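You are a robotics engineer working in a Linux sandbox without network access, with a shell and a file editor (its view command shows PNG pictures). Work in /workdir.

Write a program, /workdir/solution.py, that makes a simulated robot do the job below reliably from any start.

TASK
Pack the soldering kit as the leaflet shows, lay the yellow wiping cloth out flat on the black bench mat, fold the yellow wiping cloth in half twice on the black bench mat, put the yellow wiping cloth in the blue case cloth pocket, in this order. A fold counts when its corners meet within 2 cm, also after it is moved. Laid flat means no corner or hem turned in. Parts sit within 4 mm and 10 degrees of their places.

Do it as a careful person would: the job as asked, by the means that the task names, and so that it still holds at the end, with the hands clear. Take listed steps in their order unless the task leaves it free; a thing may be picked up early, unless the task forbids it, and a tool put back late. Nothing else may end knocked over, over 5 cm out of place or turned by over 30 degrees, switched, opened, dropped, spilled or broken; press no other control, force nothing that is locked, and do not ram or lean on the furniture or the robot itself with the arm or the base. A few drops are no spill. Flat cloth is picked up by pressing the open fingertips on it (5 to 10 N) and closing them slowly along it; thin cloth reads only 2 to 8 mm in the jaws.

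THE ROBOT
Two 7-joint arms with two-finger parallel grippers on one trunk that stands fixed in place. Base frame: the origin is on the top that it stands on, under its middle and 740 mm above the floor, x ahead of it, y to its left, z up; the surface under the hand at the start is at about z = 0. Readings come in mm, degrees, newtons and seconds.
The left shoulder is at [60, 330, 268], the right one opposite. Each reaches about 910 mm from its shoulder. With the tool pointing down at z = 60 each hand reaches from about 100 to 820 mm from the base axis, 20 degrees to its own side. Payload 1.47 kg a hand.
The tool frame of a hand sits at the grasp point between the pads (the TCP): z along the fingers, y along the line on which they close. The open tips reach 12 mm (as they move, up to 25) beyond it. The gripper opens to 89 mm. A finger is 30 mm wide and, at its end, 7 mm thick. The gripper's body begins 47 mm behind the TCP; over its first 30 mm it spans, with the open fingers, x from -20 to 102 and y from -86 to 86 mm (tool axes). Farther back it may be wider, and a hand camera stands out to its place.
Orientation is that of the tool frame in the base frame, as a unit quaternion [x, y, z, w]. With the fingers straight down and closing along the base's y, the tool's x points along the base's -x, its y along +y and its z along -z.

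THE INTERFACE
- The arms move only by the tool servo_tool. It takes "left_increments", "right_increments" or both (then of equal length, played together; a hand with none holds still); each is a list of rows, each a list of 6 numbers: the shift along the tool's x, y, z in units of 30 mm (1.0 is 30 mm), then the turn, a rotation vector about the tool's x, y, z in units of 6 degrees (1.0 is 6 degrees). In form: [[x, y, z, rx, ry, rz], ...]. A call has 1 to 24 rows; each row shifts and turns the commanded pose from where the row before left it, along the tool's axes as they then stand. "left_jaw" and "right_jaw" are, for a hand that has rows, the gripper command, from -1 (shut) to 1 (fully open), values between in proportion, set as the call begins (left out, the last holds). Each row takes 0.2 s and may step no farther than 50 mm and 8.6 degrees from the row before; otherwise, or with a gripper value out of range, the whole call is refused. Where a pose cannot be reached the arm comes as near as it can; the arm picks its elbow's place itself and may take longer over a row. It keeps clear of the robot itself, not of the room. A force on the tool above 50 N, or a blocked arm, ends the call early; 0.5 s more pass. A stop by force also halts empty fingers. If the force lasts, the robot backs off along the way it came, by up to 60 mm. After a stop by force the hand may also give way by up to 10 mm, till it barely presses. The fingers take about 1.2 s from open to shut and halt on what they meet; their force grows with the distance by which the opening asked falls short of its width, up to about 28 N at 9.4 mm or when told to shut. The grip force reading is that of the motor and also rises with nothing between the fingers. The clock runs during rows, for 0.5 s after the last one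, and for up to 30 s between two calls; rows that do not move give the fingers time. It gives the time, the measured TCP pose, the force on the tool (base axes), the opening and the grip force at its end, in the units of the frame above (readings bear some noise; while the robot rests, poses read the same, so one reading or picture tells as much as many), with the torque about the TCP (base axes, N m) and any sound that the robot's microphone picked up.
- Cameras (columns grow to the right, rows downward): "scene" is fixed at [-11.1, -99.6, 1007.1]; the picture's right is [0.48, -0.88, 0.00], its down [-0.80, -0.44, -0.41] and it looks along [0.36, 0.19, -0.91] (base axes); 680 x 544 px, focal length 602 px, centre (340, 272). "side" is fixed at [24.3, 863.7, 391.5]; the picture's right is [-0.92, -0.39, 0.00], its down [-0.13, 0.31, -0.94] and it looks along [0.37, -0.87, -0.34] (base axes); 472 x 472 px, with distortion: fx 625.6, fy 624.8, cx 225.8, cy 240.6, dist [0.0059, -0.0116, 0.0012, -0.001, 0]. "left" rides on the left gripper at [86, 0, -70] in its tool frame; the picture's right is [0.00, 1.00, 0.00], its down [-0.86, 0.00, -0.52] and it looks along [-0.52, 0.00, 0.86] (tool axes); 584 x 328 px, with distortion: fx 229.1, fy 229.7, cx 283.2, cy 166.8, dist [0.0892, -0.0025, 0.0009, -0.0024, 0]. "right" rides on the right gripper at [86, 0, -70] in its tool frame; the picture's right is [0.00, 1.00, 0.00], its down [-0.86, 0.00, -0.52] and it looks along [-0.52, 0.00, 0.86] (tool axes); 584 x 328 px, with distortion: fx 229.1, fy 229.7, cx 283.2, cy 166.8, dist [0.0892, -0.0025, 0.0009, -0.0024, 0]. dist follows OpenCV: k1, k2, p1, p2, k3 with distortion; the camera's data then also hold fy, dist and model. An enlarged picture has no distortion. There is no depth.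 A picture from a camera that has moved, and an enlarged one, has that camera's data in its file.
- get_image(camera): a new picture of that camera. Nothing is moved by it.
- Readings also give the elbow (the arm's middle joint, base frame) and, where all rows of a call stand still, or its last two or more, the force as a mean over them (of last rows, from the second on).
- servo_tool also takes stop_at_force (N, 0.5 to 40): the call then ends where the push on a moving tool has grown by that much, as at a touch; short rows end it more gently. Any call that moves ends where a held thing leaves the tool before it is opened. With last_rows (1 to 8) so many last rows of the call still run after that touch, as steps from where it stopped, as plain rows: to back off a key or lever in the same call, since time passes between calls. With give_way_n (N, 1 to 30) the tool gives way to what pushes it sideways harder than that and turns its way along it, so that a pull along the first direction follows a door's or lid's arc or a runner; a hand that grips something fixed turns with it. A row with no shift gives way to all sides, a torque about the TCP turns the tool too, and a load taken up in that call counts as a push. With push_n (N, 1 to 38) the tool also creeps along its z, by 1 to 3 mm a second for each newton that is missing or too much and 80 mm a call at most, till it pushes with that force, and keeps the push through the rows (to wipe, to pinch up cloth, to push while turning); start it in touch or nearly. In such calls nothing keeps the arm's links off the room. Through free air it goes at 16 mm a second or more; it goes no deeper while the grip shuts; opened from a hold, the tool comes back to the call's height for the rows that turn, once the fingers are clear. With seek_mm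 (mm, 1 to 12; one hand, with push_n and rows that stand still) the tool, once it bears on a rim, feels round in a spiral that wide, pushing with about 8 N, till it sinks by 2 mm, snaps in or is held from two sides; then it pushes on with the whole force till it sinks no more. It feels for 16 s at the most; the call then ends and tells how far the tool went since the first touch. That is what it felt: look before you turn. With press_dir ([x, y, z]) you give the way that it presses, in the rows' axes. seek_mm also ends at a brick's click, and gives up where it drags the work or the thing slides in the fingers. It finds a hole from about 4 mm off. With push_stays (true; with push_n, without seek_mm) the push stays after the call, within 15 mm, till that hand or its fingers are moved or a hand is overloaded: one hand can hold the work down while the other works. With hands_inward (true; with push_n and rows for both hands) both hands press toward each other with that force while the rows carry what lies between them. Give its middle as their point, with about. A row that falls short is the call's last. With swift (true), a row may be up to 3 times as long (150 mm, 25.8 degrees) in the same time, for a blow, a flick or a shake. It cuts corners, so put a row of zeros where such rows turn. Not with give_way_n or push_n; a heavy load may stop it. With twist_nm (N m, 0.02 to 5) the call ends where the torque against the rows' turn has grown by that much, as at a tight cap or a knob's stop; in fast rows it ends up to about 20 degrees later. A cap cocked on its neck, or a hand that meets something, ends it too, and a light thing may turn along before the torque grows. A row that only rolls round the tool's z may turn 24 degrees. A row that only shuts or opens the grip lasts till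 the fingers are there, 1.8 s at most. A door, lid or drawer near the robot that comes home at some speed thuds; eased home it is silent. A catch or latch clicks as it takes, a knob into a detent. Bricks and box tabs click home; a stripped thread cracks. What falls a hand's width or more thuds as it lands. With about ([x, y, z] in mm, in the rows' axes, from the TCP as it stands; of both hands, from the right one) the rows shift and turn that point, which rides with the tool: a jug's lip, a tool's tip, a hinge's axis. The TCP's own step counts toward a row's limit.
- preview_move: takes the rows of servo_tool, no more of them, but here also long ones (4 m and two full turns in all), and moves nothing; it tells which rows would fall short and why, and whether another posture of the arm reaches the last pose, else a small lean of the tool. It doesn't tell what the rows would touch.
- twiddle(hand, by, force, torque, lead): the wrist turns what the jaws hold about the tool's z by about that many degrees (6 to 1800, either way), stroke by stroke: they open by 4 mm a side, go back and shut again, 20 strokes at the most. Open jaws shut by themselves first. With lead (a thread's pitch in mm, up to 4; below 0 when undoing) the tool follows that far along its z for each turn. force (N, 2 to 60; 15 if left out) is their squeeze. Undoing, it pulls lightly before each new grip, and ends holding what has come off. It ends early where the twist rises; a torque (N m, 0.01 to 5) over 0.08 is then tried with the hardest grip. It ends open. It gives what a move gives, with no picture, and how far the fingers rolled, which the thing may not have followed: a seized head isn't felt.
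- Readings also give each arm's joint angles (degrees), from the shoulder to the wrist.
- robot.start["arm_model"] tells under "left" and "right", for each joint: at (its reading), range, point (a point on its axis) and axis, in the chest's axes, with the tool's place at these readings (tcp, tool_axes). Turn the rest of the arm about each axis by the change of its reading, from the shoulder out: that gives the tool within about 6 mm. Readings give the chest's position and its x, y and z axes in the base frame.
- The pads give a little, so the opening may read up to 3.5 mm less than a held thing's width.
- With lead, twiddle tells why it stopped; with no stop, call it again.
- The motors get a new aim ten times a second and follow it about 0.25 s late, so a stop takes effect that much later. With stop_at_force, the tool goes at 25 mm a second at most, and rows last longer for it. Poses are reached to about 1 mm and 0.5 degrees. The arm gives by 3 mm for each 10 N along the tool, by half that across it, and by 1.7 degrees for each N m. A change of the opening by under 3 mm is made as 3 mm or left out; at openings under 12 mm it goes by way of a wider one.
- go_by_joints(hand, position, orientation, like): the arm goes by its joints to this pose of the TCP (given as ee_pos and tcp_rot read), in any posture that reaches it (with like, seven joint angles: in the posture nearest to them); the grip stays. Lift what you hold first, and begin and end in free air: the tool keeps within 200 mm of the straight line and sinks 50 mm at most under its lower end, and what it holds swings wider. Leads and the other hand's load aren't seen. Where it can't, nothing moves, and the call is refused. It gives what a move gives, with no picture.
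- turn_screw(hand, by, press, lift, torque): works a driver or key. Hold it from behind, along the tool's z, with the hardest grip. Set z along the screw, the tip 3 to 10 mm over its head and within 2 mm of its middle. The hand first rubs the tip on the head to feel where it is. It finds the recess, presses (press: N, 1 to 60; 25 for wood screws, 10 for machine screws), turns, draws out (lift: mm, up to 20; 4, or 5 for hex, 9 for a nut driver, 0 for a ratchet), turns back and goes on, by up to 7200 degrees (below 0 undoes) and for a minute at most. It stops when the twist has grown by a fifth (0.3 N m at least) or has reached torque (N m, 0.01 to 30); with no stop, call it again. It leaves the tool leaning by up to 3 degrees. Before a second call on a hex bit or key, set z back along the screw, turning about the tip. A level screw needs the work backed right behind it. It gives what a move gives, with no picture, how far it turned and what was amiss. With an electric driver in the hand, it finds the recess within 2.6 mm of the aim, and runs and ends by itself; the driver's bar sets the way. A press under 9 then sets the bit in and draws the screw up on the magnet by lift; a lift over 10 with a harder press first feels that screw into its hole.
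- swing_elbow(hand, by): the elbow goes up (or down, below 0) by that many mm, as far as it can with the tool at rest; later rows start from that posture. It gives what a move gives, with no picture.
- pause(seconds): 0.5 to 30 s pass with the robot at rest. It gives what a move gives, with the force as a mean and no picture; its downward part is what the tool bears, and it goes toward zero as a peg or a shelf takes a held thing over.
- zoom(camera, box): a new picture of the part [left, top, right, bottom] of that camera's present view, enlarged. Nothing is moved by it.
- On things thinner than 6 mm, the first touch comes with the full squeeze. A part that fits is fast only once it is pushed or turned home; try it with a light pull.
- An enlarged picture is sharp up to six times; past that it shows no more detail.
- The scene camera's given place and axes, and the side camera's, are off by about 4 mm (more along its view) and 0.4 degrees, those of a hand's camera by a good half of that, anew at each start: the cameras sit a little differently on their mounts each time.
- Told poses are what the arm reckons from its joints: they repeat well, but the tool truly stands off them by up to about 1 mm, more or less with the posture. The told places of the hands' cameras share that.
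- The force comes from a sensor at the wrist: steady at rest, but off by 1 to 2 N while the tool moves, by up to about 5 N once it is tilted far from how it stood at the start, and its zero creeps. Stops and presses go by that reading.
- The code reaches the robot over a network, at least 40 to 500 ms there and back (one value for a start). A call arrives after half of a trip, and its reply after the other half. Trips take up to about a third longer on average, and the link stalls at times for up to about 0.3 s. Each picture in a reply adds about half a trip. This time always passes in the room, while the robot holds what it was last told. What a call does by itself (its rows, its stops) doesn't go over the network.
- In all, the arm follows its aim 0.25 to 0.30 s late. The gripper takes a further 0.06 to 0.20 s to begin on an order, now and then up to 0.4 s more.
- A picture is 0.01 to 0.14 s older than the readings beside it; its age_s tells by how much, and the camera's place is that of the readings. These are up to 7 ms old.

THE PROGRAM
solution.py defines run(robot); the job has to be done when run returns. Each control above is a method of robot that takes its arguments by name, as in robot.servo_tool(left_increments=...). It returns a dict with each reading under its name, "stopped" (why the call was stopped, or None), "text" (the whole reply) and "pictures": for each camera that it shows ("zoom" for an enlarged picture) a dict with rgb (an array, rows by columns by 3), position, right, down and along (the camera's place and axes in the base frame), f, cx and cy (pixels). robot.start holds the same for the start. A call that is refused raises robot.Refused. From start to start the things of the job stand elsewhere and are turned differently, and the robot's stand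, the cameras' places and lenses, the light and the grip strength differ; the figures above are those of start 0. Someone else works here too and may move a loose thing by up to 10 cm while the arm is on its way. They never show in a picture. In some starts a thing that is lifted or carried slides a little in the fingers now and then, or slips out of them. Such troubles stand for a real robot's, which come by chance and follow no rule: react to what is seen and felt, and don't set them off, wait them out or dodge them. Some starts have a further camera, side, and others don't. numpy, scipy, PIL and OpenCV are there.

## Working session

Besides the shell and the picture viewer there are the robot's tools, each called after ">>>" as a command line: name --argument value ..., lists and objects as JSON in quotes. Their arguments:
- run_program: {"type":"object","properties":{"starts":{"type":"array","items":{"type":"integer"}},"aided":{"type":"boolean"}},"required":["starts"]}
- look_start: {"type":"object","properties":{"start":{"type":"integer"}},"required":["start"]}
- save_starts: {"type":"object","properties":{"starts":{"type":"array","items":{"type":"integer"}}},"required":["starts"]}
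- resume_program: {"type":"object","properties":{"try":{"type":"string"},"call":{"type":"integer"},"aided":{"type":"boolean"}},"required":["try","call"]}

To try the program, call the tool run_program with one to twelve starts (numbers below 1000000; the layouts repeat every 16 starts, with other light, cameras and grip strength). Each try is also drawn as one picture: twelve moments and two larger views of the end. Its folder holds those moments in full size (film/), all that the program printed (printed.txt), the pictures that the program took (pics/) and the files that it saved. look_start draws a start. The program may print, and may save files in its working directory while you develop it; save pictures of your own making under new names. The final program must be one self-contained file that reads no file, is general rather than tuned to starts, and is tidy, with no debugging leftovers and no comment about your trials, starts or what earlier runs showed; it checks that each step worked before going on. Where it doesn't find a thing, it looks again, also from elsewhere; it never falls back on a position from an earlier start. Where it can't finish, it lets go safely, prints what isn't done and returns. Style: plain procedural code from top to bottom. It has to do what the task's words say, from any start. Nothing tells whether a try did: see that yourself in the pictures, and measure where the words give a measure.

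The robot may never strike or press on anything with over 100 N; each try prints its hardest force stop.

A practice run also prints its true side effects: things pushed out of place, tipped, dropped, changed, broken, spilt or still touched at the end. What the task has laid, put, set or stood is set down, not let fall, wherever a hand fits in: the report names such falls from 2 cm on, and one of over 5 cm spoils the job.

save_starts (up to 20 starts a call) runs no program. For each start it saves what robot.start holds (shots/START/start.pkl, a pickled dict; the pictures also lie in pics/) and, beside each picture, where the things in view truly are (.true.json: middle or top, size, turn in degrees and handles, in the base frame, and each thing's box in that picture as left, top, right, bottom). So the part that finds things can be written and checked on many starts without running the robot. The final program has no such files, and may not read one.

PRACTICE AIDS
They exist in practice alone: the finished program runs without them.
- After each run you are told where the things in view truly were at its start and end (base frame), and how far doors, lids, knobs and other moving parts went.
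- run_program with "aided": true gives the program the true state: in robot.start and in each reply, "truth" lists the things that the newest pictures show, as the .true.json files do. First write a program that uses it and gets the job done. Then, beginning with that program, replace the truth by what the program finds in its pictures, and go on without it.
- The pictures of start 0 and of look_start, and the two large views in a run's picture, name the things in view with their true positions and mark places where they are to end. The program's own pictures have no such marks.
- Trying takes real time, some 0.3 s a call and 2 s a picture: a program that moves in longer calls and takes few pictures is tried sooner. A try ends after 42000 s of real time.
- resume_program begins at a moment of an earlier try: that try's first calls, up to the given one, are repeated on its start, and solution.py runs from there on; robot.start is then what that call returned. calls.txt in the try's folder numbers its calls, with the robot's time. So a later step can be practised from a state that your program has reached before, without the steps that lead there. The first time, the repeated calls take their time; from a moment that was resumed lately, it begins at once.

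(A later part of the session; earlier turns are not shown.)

```bash
cd /workdir; cat src/g_cloth.py
```

```text
# ---------------------------------------------------------------- seeing the cloth

# Places on the cloth are (x, y) in the mat's frame.
CLOTH_DEPTH, CLOTH_WIDTH = 275, 335
LAYER = 1.5
NEAR_LEFT, NEAR_RIGHT, FAR_RIGHT, FAR_LEFT = range(4)
CORNER_SIGNS = np.array([[-1, 1], [-1, -1], [1, -1], [1, 1]])
POCKET_X = (HIGH_FOAM_X[1], CASE_HALF[0] - CASE_WALL)


def off_mat(job, places, height):
    """Places in the mat's frame, as points of the base frame."""
    places = np.asarray(places, float)
    return apply(job['mat'], np.concatenate([places, np.full(places.shape[:-1] + (1,), height)], -1))


def cloth_mask(view):
    """The pixels that have the hue of most of the yellow in a view; this leaves out yellowish wood."""
    yellow = mask(view, 'yellow') > .5
    hue = cv2.cvtColor(view['rgb'], cv2.COLOR_RGB2HSV)[..., 0]
    return (yellow & (np.abs(hue - np.median(hue[yellow] if yellow.any() else 0)) < 5.5)).astype(np.float32)


def cloth_rim(job, view):
    """The rim of the largest yellow patch in a view, or None."""
    plan = bench_map(view, cloth_mask(view), BENCH_CORNER, tuple(BENCH_SIZE // 2), 2, 5) > .5
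    for operation in (cv2.MORPH_CLOSE, cv2.MORPH_OPEN):
        plan = cv2.morphologyEx(plan.astype(np.uint8), operation, np.ones((3, 3)))
    rim = max(cv2.findContours(plan, cv2.RETR_EXTERNAL, cv2.CHAIN_APPROX_NONE)[0], key=cv2.contourArea, default=None)
    if rim is None or cv2.contourArea(rim) < 1500:
        return None
    rim = rim[:, 0, ::-1] * 2.0 + BENCH_CORNER
    return apply(np.linalg.inv(job['mat']), np.c_[rim, np.zeros(len(rim))])[:, :2]


def look_at_cloth(job):
    """The cloth's rim as seen from above, with the hands out of the way."""
    park(job)
    rim = cloth_rim(job, take(job, 'scene'))
    if rim is not None:
        rim = cloth_rim(job, take(job, 'scene', off_mat(job, np.r_[rim - 25, rim + 25], 5)))
    for view in lookouts(job) if rim is None else ():
        rim = cloth_rim(job, view)
        if rim is not None:
            break
    if rim is None:
        raise Unfinished('the cloth was not found')
    log('cloth', corners_of(rim).astype(int).tolist(), '%.3f' % share_of(rim), truth_cloth(job))
    return rim


def corners_of(rim):
    return rim[(rim @ CORNER_SIGNS.T).argmax(0)]


def side_length(rim, first, second):
    corners = corners_of(rim)
    return np.linalg.norm(corners[first] - corners[second])


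def share_of(rim):
    """The area within the rim, as a share of the whole cloth's."""
    return cv2.contourArea(rim.astype(np.float32)) / (CLOTH_DEPTH * CLOTH_WIDTH)


def hem_at(rim, first, second, inset):
    """The place on the side between two corners that lies inset from the first, and the way into the cloth there."""
    start, end = (rim @ CORNER_SIGNS.T).argmax(0)[[first, second]]
    ring, end = np.roll(rim, -start, 0), (end - start) % len(rim)
    side = ring[:end + 1] if end < len(rim) / 2 else np.r_[ring[:1], ring[:end - 1:-1]]
    near = side[np.argsort(np.abs(np.linalg.norm(side - side[0], axis=1) - inset))[:14]]
    place = near.mean(0)
    inward = np.linalg.svd(near - place)[2][1]
    return place, inward * np.sign(inward @ (rim.mean(0) - place))


def middle_of(rim, first, second):
    """The middle of the side between two corners, and the way into the cloth square to that side."""
    corners = corners_of(rim)
    place = hem_at(rim, first, second, side_length(rim, first, second) / 2)[0]
    inward = unit(corners[second] - corners[first]) @ [[0, 1], [-1, 0]]
    return place, inward * np.sign(inward @ (rim.mean(0) - place))


def is_on_mat(rim):
    return (np.abs(rim) < np.add(MAT_HALF, 3)).all()


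# ---------------------------------------------------------------- handling the cloth

INWARD = {'left': 90, 'right': -90}


def tips_at(job, hand, place, height, yaw, width=0, slant=(0, 0)):
    """The stance with the fingertips' middle over a place and their lowest point at a height.

    The wrist leans by the slant along x and y, and also away from its own shoulder if it is close to that.
    """
    place = off_mat(job, place, height)
    x, y = stretch(hand, place)
    ahead = math.degrees(math.asin(np.clip((math.sqrt(max(0, 245 ** 2 - y * y)) - x) / WRIST, 0, .7)))
    lean = Rotation.from_rotvec([-slant[1], slant[0] + ahead, 0], degrees=True).as_matrix()
    rotation = job['mat'][:3, :3] @ lean @ turn('z', yaw) @ DOWN
    place[2] += FINGER_HALF * abs(rotation[2, 0]) + (width / 2 + 7) * abs(rotation[2, 1])
    return stance_of(frame(place - rotation[:, 2] * tip_reach(width), rotation), hand)


def yaw_along(way, near):
    """The yaw, near a given one, at which the fingers close along a way."""
    return (math.degrees(math.atan2(-way[0], way[1])) - near + 90) % 180 - 90 + near


def sweep(job, legs, **options):
    """Takes the hands through legs, each a number of rows and their stances. Returns whether they got through."""
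    paths = {hand: [stance(job, hand)] for hand in legs[0][1]}
    for rows, goals in legs:
        spans = [np.abs(goals[hand] - path[-1]) for hand, path in paths.items()]
        rows = max(rows, *(math.ceil(max(np.linalg.norm(span[:3]) / 45, span[3:].sum() / 7.5)) for span in spans))
        for hand, path in paths.items():
            path += list(np.linspace(path[-1], goals[hand], rows + 1)[1:])
    through = not follow(job, {hand: path[1:] for hand, path in paths.items()}, **options) and arrived(job, legs[-1][1])
    if not through:
        log('  OFF', job['reading']['stopped'], {hand: stance(job, hand) - goal for hand, goal in legs[-1][1].items()})
    return through


def come_over(job, goals, width):
    """Brings the hands from above to these stances. Returns whether they got there."""
    set_jaws(job, goals, width)
    for lift, speed in ((150, 220), (25, 220), (0, 100)):
        lifted = {hand: goal + lift * UP for hand, goal in goals.items()}
        if move(job, lifted, speed) or not arrived(job, lifted):
            log('  OFF', lift, job['reading']['stopped'], {hand: stance(job, hand) - goal for hand, goal in lifted.items()})
            return False
    return True


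def lift_off(job, hands):
    move(job, {hand: stance(job, hand) + 140 * UP for hand in hands}, 180)


def release(job, goals, width):
    """Opens the fingers on the way to these stances and lifts them off the cloth."""
    sweep(job, [(3, goals), (1, goals)], **jaws(goals, width))
    lift_off(job, goals)


def let_cloth_go(job, hands):
    """Breaks off a step: lowers what the hands still hold onto the mat and opens them."""
    if any(1.2 < opening(job, hand) < 15 and stance(job, hand)[2] > 70 for hand in hands):
        move(job, {hand: stance(job, hand) + (60 - stance(job, hand)[2]) * UP for hand in hands}, stop_at_force=6)
    set_jaws(job, hands, 55)
    lift_off(job, hands)


def drag(job, place, way):
    """Presses on the cloth with the shut fingers of the better placed hand and draws it along."""
    hand = min(HANDS, key=lambda each: abs(np.linalg.norm(stretch(each, off_mat(job, place, 0))) - 450))
    yaw = 0 if place[0] > 0 else 180 * SIDE[hand]
    if come_over(job, {hand: tips_at(job, hand, place, 8, yaw)}, 0):
        hold_still(job, [hand], 4, push_n=5)
        step = np.r_[job['mat'][:3, :2] @ way, 0, 0, 0] / 10
        stopped = follow(job, {hand: stance(job, hand) + np.outer(range(1, 11), step)}, push_n=5)
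        log('  drag', hand, way, stopped)
    lift_off(job, [hand])


def lift_pinch(job, hands):
    """Tightens a slack pinch and lifts it a little. Returns whether each hand holds cloth."""
    slack = [hand for hand in hands if job['reading'][hand + '_grasp_force'] < 12]
    if slack:
        set_jaws(job, slack, max(opening(job, hand) for hand in slack) + 4)
        set_jaws(job, slack, 0)
    move(job, {hand: stance(job, hand) + 14 * UP for hand in hands}, 60)
    log('  pinched', len(slack), [(opening(job, hand), job['reading'][hand + '_grasp_force']) for hand in hands])
    return all(opening(job, hand) > 1.2 for hand in hands)


def pinch_hems(job, hems, yaws, layers, width):
    """With one finger on the cloth and one beside it, each hand gathers a hem. Returns whether all hold it."""
    slant = math.degrees(math.atan((LAYER * layers - .4) / (width + 7)))
    outside = 3.5 + .7 * layers
    goals = {hand: tips_at(job, hand, place + (width / 2 - outside) * inward, 4 + 2 * layers,
                           yaw_along(inward, yaws[hand]), width, -slant * inward)
             for hand, (place, inward) in hems.items()}
    if not come_over(job, goals, width):
        return False
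    hold_still(job, hems, 3, push_n=8)
    steps = {hand: np.r_[job['mat'][:3, :2] @ inward * (width / 2 - 3) / 3, 0, 0, V['roll'] * (layers > 1) / 3] for hand, (_, inward) in hems.items()}
    follow(job, {hand: stance(job, hand) + np.outer([1, 2, 3], steps[hand]) for hand in hems}, push_n=8, **jaws(hems, 0))
    return lift_pinch(job, hems)


def pinch_face(job, places, yaws, width):
    """With both fingers on the cloth, each hand gathers a crease. Returns whether all hold it."""
    if not come_over(job, {hand: tips_at(job, hand, place, 7, yaws[hand], width) for hand, place in places.items()}, width):
        return False
    hold_still(job, places, 3, push_n=7)
    hold_still(job, places, 3, push_n=7, **jaws(places, 0))
    return lift_pinch(job, places)


def pair_at(job, half, x, y, height, width=0):
    """Both hands' stances, half a span to either side of a place."""
    return {hand: tips_at(job, hand, (x, y + SIDE[hand] * half), height, INWARD[hand], width) for hand in HANDS}


# ---------------------------------------------------------------- laying out, folding and stowing the cloth

def spread_far_hem(job, rim):
    """Draws the far left corner out till the far hem has its whole length."""
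    for along, inset in ((21, 4), (18, 0), (21, -3), (30, 1), (16, 9)):
        lack = CLOTH_WIDTH - side_length(rim, FAR_LEFT, FAR_RIGHT)
        if lack < 12:
            break
        place, inward = hem_at(rim, FAR_LEFT, NEAR_LEFT, along)
        drag(job, place + inset * inward, (-8, min(lack, 130) + 15))
        rim = look_at_cloth(job)
    if side_length(rim, FAR_LEFT, FAR_RIGHT) < 290:
        raise Unfinished('the cloth could not be spread')
    return rim


def hang_and_lay(job, rim, width):
    """Lifts the cloth by its far corners till it hangs, and lays it down from its near hem on."""
    hems = {'left': hem_at(rim, FAR_LEFT, FAR_RIGHT, 18), 'right': hem_at(rim, FAR_RIGHT, FAR_LEFT, 18)}
    left, right = (hems[hand][0] for hand in HANDS)
    at = functools.partial(pair_at, job, np.linalg.norm(left - right) / 2 - 1)
    y, hang = (left[1] + right[1]) / 2, CLOTH_DEPTH - 27
    if (pinch_hems(job, hems, INWARD, 1, width)
            and sweep(job, [(4, at(68, y, 110)), (7, at(-12, y, hang + 35)), (6, at(-42, 0, hang + 35)),
                            (5, at(-150, 0, hang + 25)), (2, at(-150, 0, hang + 20))])
            and sweep(job, [(2, at(-140, 0, hang - 3)), (12, at(54, 0, 50)), (5, at(109, 0, 20))])):
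        release(job, at(119, 0, 20, 60), 60)
    else:
        let_cloth_go(job, HANDS)


def smooth_out(job, rim):
    """Draws corners outward till no side of the cloth falls short. Returns the new rim."""
    sides = ((NEAR_RIGHT, NEAR_LEFT, CLOTH_WIDTH), (FAR_LEFT, FAR_RIGHT, CLOTH_WIDTH - 4),
             (FAR_LEFT, NEAR_LEFT, CLOTH_DEPTH - 14), (FAR_RIGHT, NEAR_RIGHT, CLOTH_DEPTH - 14))
    for inset in (10, 6, 2, 8):
        lack, corner, opposite = max((full - side_length(rim, *ends), *ends) for *ends, full in sides)
        if not 6 < lack < 70:
            break
        corners = corners_of(rim)
        way = unit(corners[corner] - corners[opposite])
        inside = -CORNER_SIGNS[corner] * (np.array([22, inset]) if abs(way[1]) > .7 else [inset + 8, 12])
        drag(job, corners[corner] + inside, (lack + 10) * way)
        rim = look_at_cloth(job)
    return rim


def is_flat(rim):
    sides = [side_length(rim, corner, (corner + 1) % 4) for corner in range(4)]
    return is_on_mat(rim) and share_of(rim) > .955 and (sides > np.tile([CLOTH_WIDTH - 12, CLOTH_DEPTH - 23], 2)).all()


def lay_flat(job):
    """Returns the rim of the cloth that lies flat on the mat."""
    rim = look_at_cloth(job)
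    for width in (38, 36, 40, 34):
        hang_and_lay(job, spread_far_hem(job, rim), width)
        rim = look_at_cloth(job)
        if share_of(rim) > .85:
            rim = smooth_out(job, rim)
        if is_flat(rim):
            return rim
    raise Unfinished('the cloth does not lie flat')


def hang_and_double(job, rim, width):
    """Lifts the cloth by its midline till both halves hang, and lays it down from its hems on."""
    corners, places = corners_of(rim), {}
    for hand, corner in (('left', NEAR_LEFT), ('right', NEAR_RIGHT)):
        x = corners[corner, 0] + CLOTH_DEPTH / 2 - 2 - SIDE[hand] * 2.6 * V['phi']
        places[hand] = np.array([x, SIDE[hand] * ((SIDE[hand] * rim[np.abs(rim[:, 0] - x) < 12, 1]).max() - 19)])
    across = places['left'] - places['right']
    at = functools.partial(pair_at, job, np.linalg.norm(across) / 2 - 1)
    hang, x, y = (CLOTH_DEPTH - width) / 2, -50, -10
    if (pinch_face(job, places, {hand: yaw_along(across, 0) + INWARD[hand] for hand in HANDS}, width)
            and sweep(job, [(8, at((places['left'][0] + places['right'][0]) / 2, 0, hang + 25)),
                            (4, at(x, y, hang + 25)), (2, at(x, y, hang + 20))])
            and sweep(job, [(2, at(x + 13, y, hang - 3)), (8, at(x + hang - 18, y, 35)), (4, at(x + hang + 22, y, 12))])):
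        release(job, at(x + hang + 37, y, 11, width + 3), width + 3)
    else:
        let_cloth_go(job, HANDS)


def lies_behind(job, hand, place):
    """Whether the hand's camera still shows cloth at a place."""
    view = take(job, hand)
    patch = off_mat(job, place + lattice(range(-9, 10, 3), range(-4, 5, 2)), MAT_TOP + LAYER)
    share = sample(mask(view, 'yellow'), project(view, patch)).mean()
    log('  behind', float(share), truth_cloth(job))
    return share > .5


def holds_both(job, hand):
    """Whether a pinch is shut on two layers. A crease that lies across the jaws is first let slip into line."""
    for extra in (4, 8):
        if opening(job, hand) > 6:
            set_jaws(job, [hand], opening(job, hand) + extra)
            set_jaws(job, [hand], 0)
            log('  unjam', opening(job, hand), job['reading'][hand + '_grasp_force'], truth_cloth(job, 'right'))
    return 2.7 < opening(job, hand) < 6


def turn_over(job, rim, width):
    """Takes the doubled cloth by its right end and carries that in an arc onto the left end."""
    (start, inward), (end, back) = middle_of(rim, NEAR_RIGHT, FAR_RIGHT), middle_of(rim, NEAR_LEFT, FAR_LEFT)
    yaws, way = (yaw_along(inward, 0), yaw_along(back, 0)), unit(end - start)

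    def at(place, height, share=1, opened=0):
        return {'right': tips_at(job, 'right', place, height, np.interp(share, (0, 1), yaws), opened)}
    first, last = start + (width - 8) * inward, end + (width - 50 + V['short']) * back
    arc = [(1, at(first + (1 - math.cos(math.pi * share)) / 2 * (last - first),
                  17 + V['arc'] * abs(math.sin(math.pi * share)) ** 1.3, share)) for share in np.arange(1, 21) / 20]
    if (pinch_hems(job, {'right': (start, inward)}, {'right': 0}, 2, width) and holds_both(job, 'right')
            and not lies_behind(job, 'right', start + 14 * inward) and sweep(job, arc)
            and not log('  held', last, truth_cloth(job, 'right'))):
        opened = at(last + (width / 2 + 1) * way, 14, 1, width + 6)
        sweep(job, [(3, opened), (1, opened)], **jaws(opened, width + 6))
        log('  open', truth_cloth(job, 'right'))
        wall = apply(np.linalg.inv(job['mat']) @ job['case'], (0, -CASE_HALF[1], 0))[1]
        wipe = min(V['wipe'], wall - last[1] - width - 20)
        sweep(job, [(6, at(last + (width / 2 + 1 + wipe) * way, V['wipez'], 1, width + 6))])
        log('  wiped', wipe, truth_cloth(job, 'right'))
        lift_off(job, ['right'])
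    else:
        let_cloth_go(job, ['right'])


def fold(job, rim, act, widths, size):
    """Has the cloth folded in half, to about this size. Returns its new rim."""
    before = share_of(rim)
    for width in widths:
        act(job, rim, width)
        rim = look_at_cloth(job)
        if share_of(rim) < .8 * before:
            break
    sides = [side_length(rim, corner, (corner + 1) % 4) for corner in range(4)]
    log('FOLDED', np.array(sides))
    if share_of(rim) > .65 * before:
        raise Unfinished('the cloth is not folded')
    return rim


def pocket_frame(job):
    """The middle of the case's pocket, in the mat's frame."""
    return np.linalg.inv(job['mat']) @ job['case'] @ frame((np.mean(POCKET_X), 0, 0))


def draw_into_pocket(job, rim, width):
    """Lifts the folded cloth by its last fold, turns it round and draws it over the case's wall into the pocket."""
    place, inward = middle_of(rim, NEAR_RIGHT, FAR_RIGHT)
    pocket = pocket_frame(job)

    def at(x, y, height, opened=0, yaw=180):
        return {'left': tips_at(job, 'left', apply(pocket, (x, y, 0))[:2], height, yaw + heading(pocket), opened)}
    x = apply(np.linalg.inv(pocket), np.r_[place, 0])[0]
    if (pinch_hems(job, {'left': (place, inward)}, {'left': 0}, 4, width)
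            and sweep(job, [(8, at(x, -195, 130, 0, 0)), (4, at(x, -190, 175, 0, 0)), (24, at(-30, -190, 175))])
            and not log('  turned', truth_cloth(job, 'left'))
            and sweep(job, [(2, at(-30, -190, 150)), (7, at(-12, -100, 85)), (4, at(-4, -60, 72)), (7, at(0, 20, 62)),
                            (5, at(0, 62, 24))])):
        release(job, at(0, 66, 24, 50), 50)
    else:
        let_cloth_go(job, ['left'])


def stow(job, rim):
    for width in (48, 55, 45):
        draw_into_pocket(job, rim, width)
        rim = look_at_cloth(job)
        local = apply(np.linalg.inv(pocket_frame(job)), np.c_[rim, np.zeros(len(rim))])
        if (np.abs(local[:, :2]) < [np.ptp(POCKET_X) / 2 + 8, CASE_HALF[1] + 4]).all():
            return
        if not is_on_mat(rim):
            break
    raise Unfinished('the cloth is not in the pocket')


def fold_and_stow(job):
    job['mat'] = surer((job['mat'], .3), find_mat(take(job, 'scene', block_around(job['mat'], np.add(MAT_HALF, 60), 5)), job['case']))[0]
    rim = lay_flat(job)
    rim = fold(job, rim, hang_and_double, (41, 45, 38), (CLOTH_DEPTH / 2, CLOTH_WIDTH))
    rim = fold(job, rim, turn_over, (V['W2'], V['W3'], 48), (CLOTH_DEPTH / 2, CLOTH_WIDTH / 2))
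    stow(job, rim)
```

```bash
cd /workdir; cat src/a_head.py src/d_motion.py
```

```text
"""Packs the soldering kit, lays the wiping cloth flat, folds it twice and stows it.

Lengths are in mm and angles in degrees. A thing's pose is a 4 x 4 matrix. A hand's
stance is (x, y, z, yaw, tilt, roll): at zero the fingers point down and the hand camera
is on the robot's side; a positive tilt raises the camera.
"""
import functools
import itertools
import math

import cv2
import numpy as np
from scipy.ndimage import gaussian_filter1d, map_coordinates
from scipy.optimize import least_squares
from scipy.spatial.transform import Rotation


# ---------------------------------------------------------------- geometry

def turn(axis, degrees):
    return Rotation.from_euler(axis, degrees, degrees=True).as_matrix()


def frame(place=(0, 0, 0), rotation=np.eye(3)):
    pose = np.eye(4)
    pose[:3, :3], pose[:3, 3] = rotation, place
    return pose


def apply(pose, points):
    return np.asarray(points, float) @ pose[:3, :3].T + pose[:3, 3]


def nudge(steps):
    """The pose for a small shift and rotation vector, or the poses for rows of them."""
    poses = np.zeros(steps.shape[:-1] + (4, 4)) + np.eye(4)
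    poses[..., :3, :3] = Rotation.from_rotvec(steps[..., 3:], degrees=True).as_matrix()
    poses[..., :3, 3] = steps[..., :3]
    return poses


def heading(pose):
    return math.degrees(math.atan2(pose[1, 0], pose[0, 0]))


def unit(vectors):
    return vectors / (np.linalg.norm(vectors, axis=-1, keepdims=True) + 1e-9)


def lattice(*axes):
    return np.stack(np.meshgrid(*axes, indexing='ij'), -1).reshape(-1, len(axes)).astype(float)


def lathe(*rings):
    """Vertices of a round body from its (height, radius) rings."""
    a = np.linspace(0, 2 * np.pi, 32, endpoint=False)
    return np.vstack([np.c_[r * np.cos(a), r * np.sin(a), 0 * a + z] for z, r in rings])


def brick(x, y, z):
    """Vertices of a box that stands on the origin."""
    return lattice([-x / 2, x / 2], [-y / 2, y / 2], [0, z])


def block_around(pose, half, height):
    return apply(pose, brick(2 * half[0], 2 * half[1], height))


# ---------------------------------------------------------------- the things of the job

# Each part: its coloured convex pieces, its size, its recess in the case and the height
# on it that the fingertips reach down to. They are listed in the leaflet's order.
PARTS = {
    'gel bottle': dict(
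        pieces=[('blue', lathe((62, 11), (75, 11), (76, 10))),
                ('white', lathe((0, 15.7), (1, 16.5), (57, 16.5), (62, 11.5)))],
        size=(33, 33, 76), recess=(-30.2, 12.9, 18.2), tips=40),
    'gas can': dict(
        pieces=[('orange', lathe((0, 18.8), (1, 19.7), (84, 19.7), (90, 14))),
                ('black', lathe((90, 12.4), (105, 12.4), (106, 11.4)))],
        size=(40, 40, 106), recess=(-30.2, 73.9, 21.3), tips=55),
    'red brush': dict(
        pieces=[('red', lathe((0, 9.7), (2, 11.2), (69, 11.2), (72, 9))), ('steel', lathe((96, 8.2), (120, 8.2)))],
        size=(22, 22, 120), recess=(-30.2, -38.1, 12.2), tips=40),
    'blue brush': dict(
        pieces=[('blue', lathe((0, 9.7), (2, 11.2), (69, 11.2), (72, 9))), ('steel', lathe((96, 10.4), (120, 10.4)))],
        size=(22, 22, 120), recess=(-30.2, -82, 12.2), tips=40),
    'tape spool': dict(
        pieces=[('white', lathe((22, 20.8), (23.2, 20.8), (24, 20))), ('red', lathe((2, 20.4), (22, 20.4))),
                ('black', lathe((24, 11.4)))],
        size=(41, 41, 24), recess=(-92.2, -73, 22.1), tips=12),
    'solder reel': dict(
        pieces=[('green', lathe((39, 23.3), (41, 23.3), (42, 22.3))), ('green', lathe((0, 23.2), (3, 23.2)))],
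        size=(47, 47, 42), recess=(-92.2, -4.1, 24.7), tips=18),
    'flux tin': dict(
        pieces=[('ochre', lathe((23, 26.2), (30, 26.2), (31, 25.2)))],
        size=(52, 52, 31), recess=(-92.2, 69.8, 27.4), tips=15),
    'olive box': dict(
        pieces=[('tan', brick(31.6, 55.6, 27.8))],
        size=(32, 56, 28), recess=(-149.1, -55, 17.5, 29.5), tips=14),
    'abrasive block': dict(
        pieces=[('brown', brick(31.4, 77.4, 25.7))],
        size=(32, 78, 26), recess=(-149.1, 47.8, 17.5, 40.5), tips=13),
}
BRUSH_HANDLE = 72
CASE_HALF = (180, 110)
CASE_WALL = 4
CASE_RIM = 38
CASE_FLOOR = 4
HIGH_FOAM, LOW_FOAM = 36, 18
HIGH_FOAM_X = (-57.4, -3.4)
MAT_HALF = (167.5, 190)
MAT_TOP = 2

# Each colour's hue and its tolerance.
COLOURS = {'orange': (26, 10), 'red': (2, 13), 'brown': (10, 13), 'tan': (36, 11), 'ochre': (42, 9),
           'yellow': (48, 11), 'green': (140, 28), 'blue': (218, 20)}


def is_round(name):
    return len(PARTS[name]['recess']) == 3


def is_brush(name):
    return name.endswith('brush')


def is_lying(pose):
    return abs(pose[2, 2]) < .5


def foam_top(name):
    return HIGH_FOAM if PARTS[name]['recess'][0] > HIGH_FOAM_X[0] else LOW_FOAM


def seat(name, case):
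    """The pose of a part when it sits in its recess."""
    return case @ frame((*PARTS[name]['recess'][:2], CASE_FLOOR))


def hull_of(name):
    """Vertices of the plain solid that encloses a part."""
    x, y, z = PARTS[name]['size']
    return lathe((0, x / 2), (z, x / 2)) if is_round(name) else brick(x, y, z)


# ---------------------------------------------------------------- moving the hands

HANDS = ('left', 'right')
SIDE = {'left': 1, 'right': -1}
DOWN = np.diag([-1.0, 1, -1])
FULL_OPENING = 89
FINGER_HALF = 15
WRIST = 267
REST_JOINTS = [33, -42, -52, 112, -32, 96, -163]
UP = np.array([0, 0, 1.0, 0, 0, 0])


class Unfinished(Exception):
    """A step can't be done; the text tells what is left."""


def other(hand):
    return 'right' if hand == 'left' else 'left'


def pose_of(stance):
    x, y, z, yaw, tilt, roll = stance
    return frame((x, y, z), turn('ZXY', (yaw, roll, tilt)) @ DOWN)


def stance_of(pose, hand):
    """The stance for a tool pose, with the yaw within the range of that hand's wrist."""
    yaw, roll, tilt = Rotation.from_matrix(pose[:3, :3] @ DOWN).as_euler('ZXY', degrees=True)
    yaw = SIDE[hand] * ((SIDE[hand] * yaw + 70) % 360 - 70)
    return np.r_[pose[:3, 3], yaw, tilt, roll]


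def tool(job, hand):
    reading = job['reading']
    return frame(reading[hand + '_ee_pos'], Rotation.from_quat(reading[hand + '_tcp_rot']).as_matrix())


def stance(job, hand):
    return stance_of(tool(job, hand), hand)


def opening(job, hand):
    return job['reading'][hand + '_opening']


def tip_reach(width):
    """How far the fingertips reach beyond the TCP at an opening."""
    return math.sqrt(55 ** 2 - (width / 2 - 9) ** 2) - 30


def rows_through(stances):
    poses = [pose_of(each) for each in stances]
    steps = [np.linalg.inv(a) @ b for a, b in zip(poses, poses[1:])]
    return [[*map(float, step[:3, 3] / 30), *map(float, Rotation.from_matrix(step[:3, :3]).as_rotvec(degrees=True) / 6)]
            for step in steps]


def follow(job, paths, **options):
    """Plays each hand's stances, one a row. Returns why it was stopped, or None."""
    rows = {hand: rows_through([stance(job, hand), *path]) for hand, path in paths.items()}
    for first in range(0, max(map(len, rows.values())), 24):
        calls = {hand + '_increments': each[first:first + 24] for hand, each in rows.items()}
        job['reading'] = job['robot'].servo_tool(**calls, **options)
        if job['reading']['stopped']:
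            return job['reading']['stopped']
    return None


def move(job, goals, speed=150, **options):
    """Takes each hand straight to its stance, easing in and out."""
    starts = {hand: stance(job, hand) for hand in goals}
    spans = [np.abs(goals[hand] - starts[hand]) for hand in goals]
    count = math.ceil(max(max(np.linalg.norm(span[:3]) / (speed * .2), span[3:].sum() / 6.5) for span in spans) + .01)
    if 'stop_at_force' in options or count < 3:
        shares = np.arange(1, count + 1) / count
    else:
        pace = np.r_[.3, .7, np.ones(count - 2), .7, .3]
        shares = np.cumsum(pace) / pace.sum()
    return follow(job, {hand: starts[hand] + np.outer(shares, goals[hand] - starts[hand]) for hand in goals}, **options)


def jaws(hands, width):
    """The options of a call that send these hands' fingers to an opening."""
    return {hand + '_jaw': float(np.clip(2 * width / FULL_OPENING - 1, -1, 1)) for hand in hands}


def hold_still(job, hands, rows, **options):
    job['reading'] = job['robot'].servo_tool(**{hand + '_increments': [[0.0] * 6] * rows for hand in hands}, **options)


def set_jaws(job, hands, width):
    hold_still(job, hands, 1, **jaws(hands, width))


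def hindrance(job, hand, stances):
    """None if the arm can follow these stances from where it is, else 'end' or 'way'."""
    path = [stance(job, hand)]
    for goal in stances:
        count = math.ceil(np.abs(goal - path[-1])[3:].sum() / 70 + .01)
        path += list(np.linspace(path[-1], goal, count + 1)[1:])
    try:
        text = job['robot'].preview_move(**{hand + '_increments': rows_through(path)[:24]})['text']
    except job['robot'].Refused:
        return 'way'
    if 'fall short' not in text:
        return None
    log('   cannot', hand, [list(map(int, each)) for each in stances[-2:]], text[:200])
    return 'end' if 'no clear posture' in text else 'way'


def first_in_reach(job, hand, ways, before=(), after=()):
    """The first of these ways that the arm can follow, or None."""
    for way in ways:
        reason = hindrance(job, hand, [*before, *way, *after])
        if reason != 'way':
            return None if reason else way
    return None


# ---------------------------------------------------------------- keeping clear

def hand_boxes(width):
    """The gripper, its camera and the wrist as (low, high) corners in the tool frame."""
    half, tip = width / 2, tip_reach(width)
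    fingers = [[(-FINGER_HALF, half, tip - 25), (FINGER_HALF, half + 9, tip)],
               [(-FINGER_HALF, half, tip - 48), (FINGER_HALF, half + 15, tip - 25)],
               [(-FINGER_HALF, half, -85), (FINGER_HALF, half + 41, tip - 48)]]
    mirrored = [[(low[0], -high[1], low[2]), (high[0], -low[1], high[2])] for low, high in fingers]
    body = [[(-20, -55, -80), (20, 55, -47)], [(-38, -58, -150), (38, 58, -80)], [(-55, -55, -300), (55, 55, -150)],
            [(68, -18, -100), (102, 18, -50)], [(30, -10, -135), (80, 10, -80)]]
    return np.array(fingers + mirrored + body, float)


def box_corners(boxes):
    return np.array([lattice(*box.T) for box in boxes])


def surface(name):
    """Points all over a part, in its own frame."""
    x, y, z = PARTS[name]['size']
    heights = np.linspace(0, z, int(z // 10) + 2)
    if is_round(name):
        return np.vstack([lathe(*[(h, x / 2) for h in heights])[::2], lathe((z, x / 5))[::8]])
    return lattice(np.linspace(-x / 2, x / 2, 5), np.linspace(-y / 2, y / 2, 10), heights)


def case_surface():
    points = lattice(np.linspace(-CASE_HALF[0], CASE_HALF[0], 37), np.linspace(-CASE_HALF[1], CASE_HALF[1], 23), [0])
    points[:, 2] = case_height(points)
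    return points


def case_height(points):
    """The height of the case's foam, walls or pocket floor at places in its own frame."""
    x, y = points[..., 0], points[..., 1]
    pocket = (x > HIGH_FOAM_X[1] + 4) & (x < CASE_HALF[0] - CASE_WALL) & (np.abs(y) < CASE_HALF[1] - CASE_WALL)
    return np.select([pocket, x > HIGH_FOAM_X[0] - 4], [CASE_FLOOR, CASE_RIM], LOW_FOAM + CASE_RIM - HIGH_FOAM)


def leaflet_surface():
    """The space of the leaflet, which leans back from the mat's far edge, in the mat's frame."""
    points = lattice([0], np.arange(-230, 221, 15), np.arange(0, 271, 15))
    points[:, 0] = MAT_HALF[0] + 5 + .48 * points[:, 2]
    return points


def obstacles(job, but=None):
    clouds = [job['cloth']]
    if job['case'] is not None:
        clouds += [apply(job['case'], case_surface()), apply(job['mat'], leaflet_surface())]
    return np.vstack(clouds + [apply(pose, surface(name)) for name, pose in job['parts'].items() if name != but])


def gap(pose, boxes, points):
    """The least distance of boxes that ride with the tool from the points and the bench."""
    local = (points - pose[:3, 3]) @ pose[:3, :3]
    local = local[(np.abs(local - [0, 0, -100]) < [150, 130, 240]).all(1)]
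    outside = np.maximum(np.maximum(boxes[:, :1] - local, local - boxes[:, 1:]), 0)
    middles, halves = boxes.mean(1), np.ptp(boxes, axis=1) / 2
    lowest = (apply(pose, middles)[:, 2] - halves @ np.abs(pose[2, :3])).min() - MAT_TOP
    return min(np.linalg.norm(outside, axis=2).min(initial=50), lowest)


def route(start, goal, boxes, points, via=None):
    """The lowest clear way up, across and down from one stance to another."""
    for height in np.arange(max(start[2], goal[2]), 400, 12):
        corners = [np.r_[each[:2], height, each[3:]] for each in (start, goal)]
        if via is not None:
            corners.insert(1, np.r_[via, height, (start[3:] + goal[3:]) / 2])
        legs = [np.linspace(a, b, int(np.abs(b - a).sum() / 25) + 2) for a, b in zip(corners, corners[1:])]
        if all(gap(pose_of(each), boxes, points) > 12 for each in np.vstack(legs)):
            break
    return corners + [goal]


def stretch(hand, place):
    """The way from a hand's shoulder to a place, seen from above."""
    return np.asarray(place)[:2] - [60, 330 * SIDE[hand]]


def wrist_way(hand, each):
    return stretch(hand, apply(pose_of(each), [0, 0, -WRIST]))


def round_shoulder(hand, start, goal):
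    """A via that keeps the wrist off its own shoulder, or None if the straight way does."""
    shares = np.linspace(0, 1, 11)[:, None]
    ways = np.array([wrist_way(hand, each) for each in start + shares * (goal - start)])
    radii = np.linalg.norm(ways, axis=1)
    if radii.min() > min(215, radii[0] - 8, radii[-1] - 8):
        return None
    return (start[:2] + goal[:2]) / 2 + unit(ways[5]) * max(250 - radii[5], 20)


def routes(hand, start, goal, boxes, points, vias=()):
    """Routes in order of preference: low and short ones first, then ones that bend away from the arm's foot."""
    def cost(way):
        return way[0][2] + .2 * np.linalg.norm(np.diff(np.array(way)[:, :2], axis=0), axis=1).sum()
    ways = [route(start, goal, boxes, points, via) for via in (round_shoulder(hand, start, goal), *vias)]
    ways = [way for way in ways if way is ways[0] or all(round_shoulder(hand, *leg) is None for leg in zip(way, way[1:]))]
    yield from sorted(ways, key=cost)[:2]
    middle = (start[:2] + goal[:2]) / 2
    for shift in ((70, -30), (130, -90)):
        yield route(start, goal, boxes, points, middle + np.array(shift) * [1, SIDE[hand]])


def arrived(job, goals):
    return all(np.abs(stance(job, hand) - goal).max() < 5 for hand, goal in goals.items())


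def go_along(job, hand, stances, speed=200):
    """Returns whether the hand got to each of the stances in turn."""
    for goal in stances:
        if np.abs(goal - stance(job, hand)).max() > 2:
            if move(job, {hand: goal}, speed) or not arrived(job, {hand: goal}):
                log('  OFF', job['reading']['stopped'], stance(job, hand), goal)
                return False
    return True


def travel(job, hand, goal):
    """Takes an empty hand to a stance by a clear route. Returns whether it got there."""
    goal = np.array(goal, float)
    ways = routes(hand, stance(job, hand), goal, hand_boxes(opening(job, hand)), obstacles(job))
    return go_along(job, hand, next(ways))


def parking(hand):
    return np.array([330, 590 * SIDE[hand], 370, 30 * SIDE[hand], 0, 0], float)


def park(job, hands=HANDS):
    """Raises the hands and takes them out to the sides, clear of the work and of the cameras."""
    for hand in hands:
        here = stance(job, hand)
        if here[2] < 250:
            travel(job, hand, np.r_[np.clip(here[0], 300, 400), here[1], 260, here[3], 0, 0])
    goals = {hand: parking(hand) for hand in hands if np.abs(stance(job, hand) - parking(hand)).max() > 10}
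    if goals:
        move(job, goals, 220)
    for hand in hands:
        if np.abs(np.subtract(job['reading'][hand + '_joint angles'], REST_JOINTS)).max() > 40:
            rest = pose_of(parking(hand))
            log('  rewinding', hand, job['reading'][hand + '_joint angles'])
            try:
                job['reading'] = job['robot'].go_by_joints(
                    hand=hand, position=rest[:3, 3].tolist(), like=REST_JOINTS,
                    orientation=Rotation.from_matrix(rest[:3, :3]).as_quat().tolist())
            except job['robot'].Refused as refusal:
                log('  refused', refusal)
                continue
```

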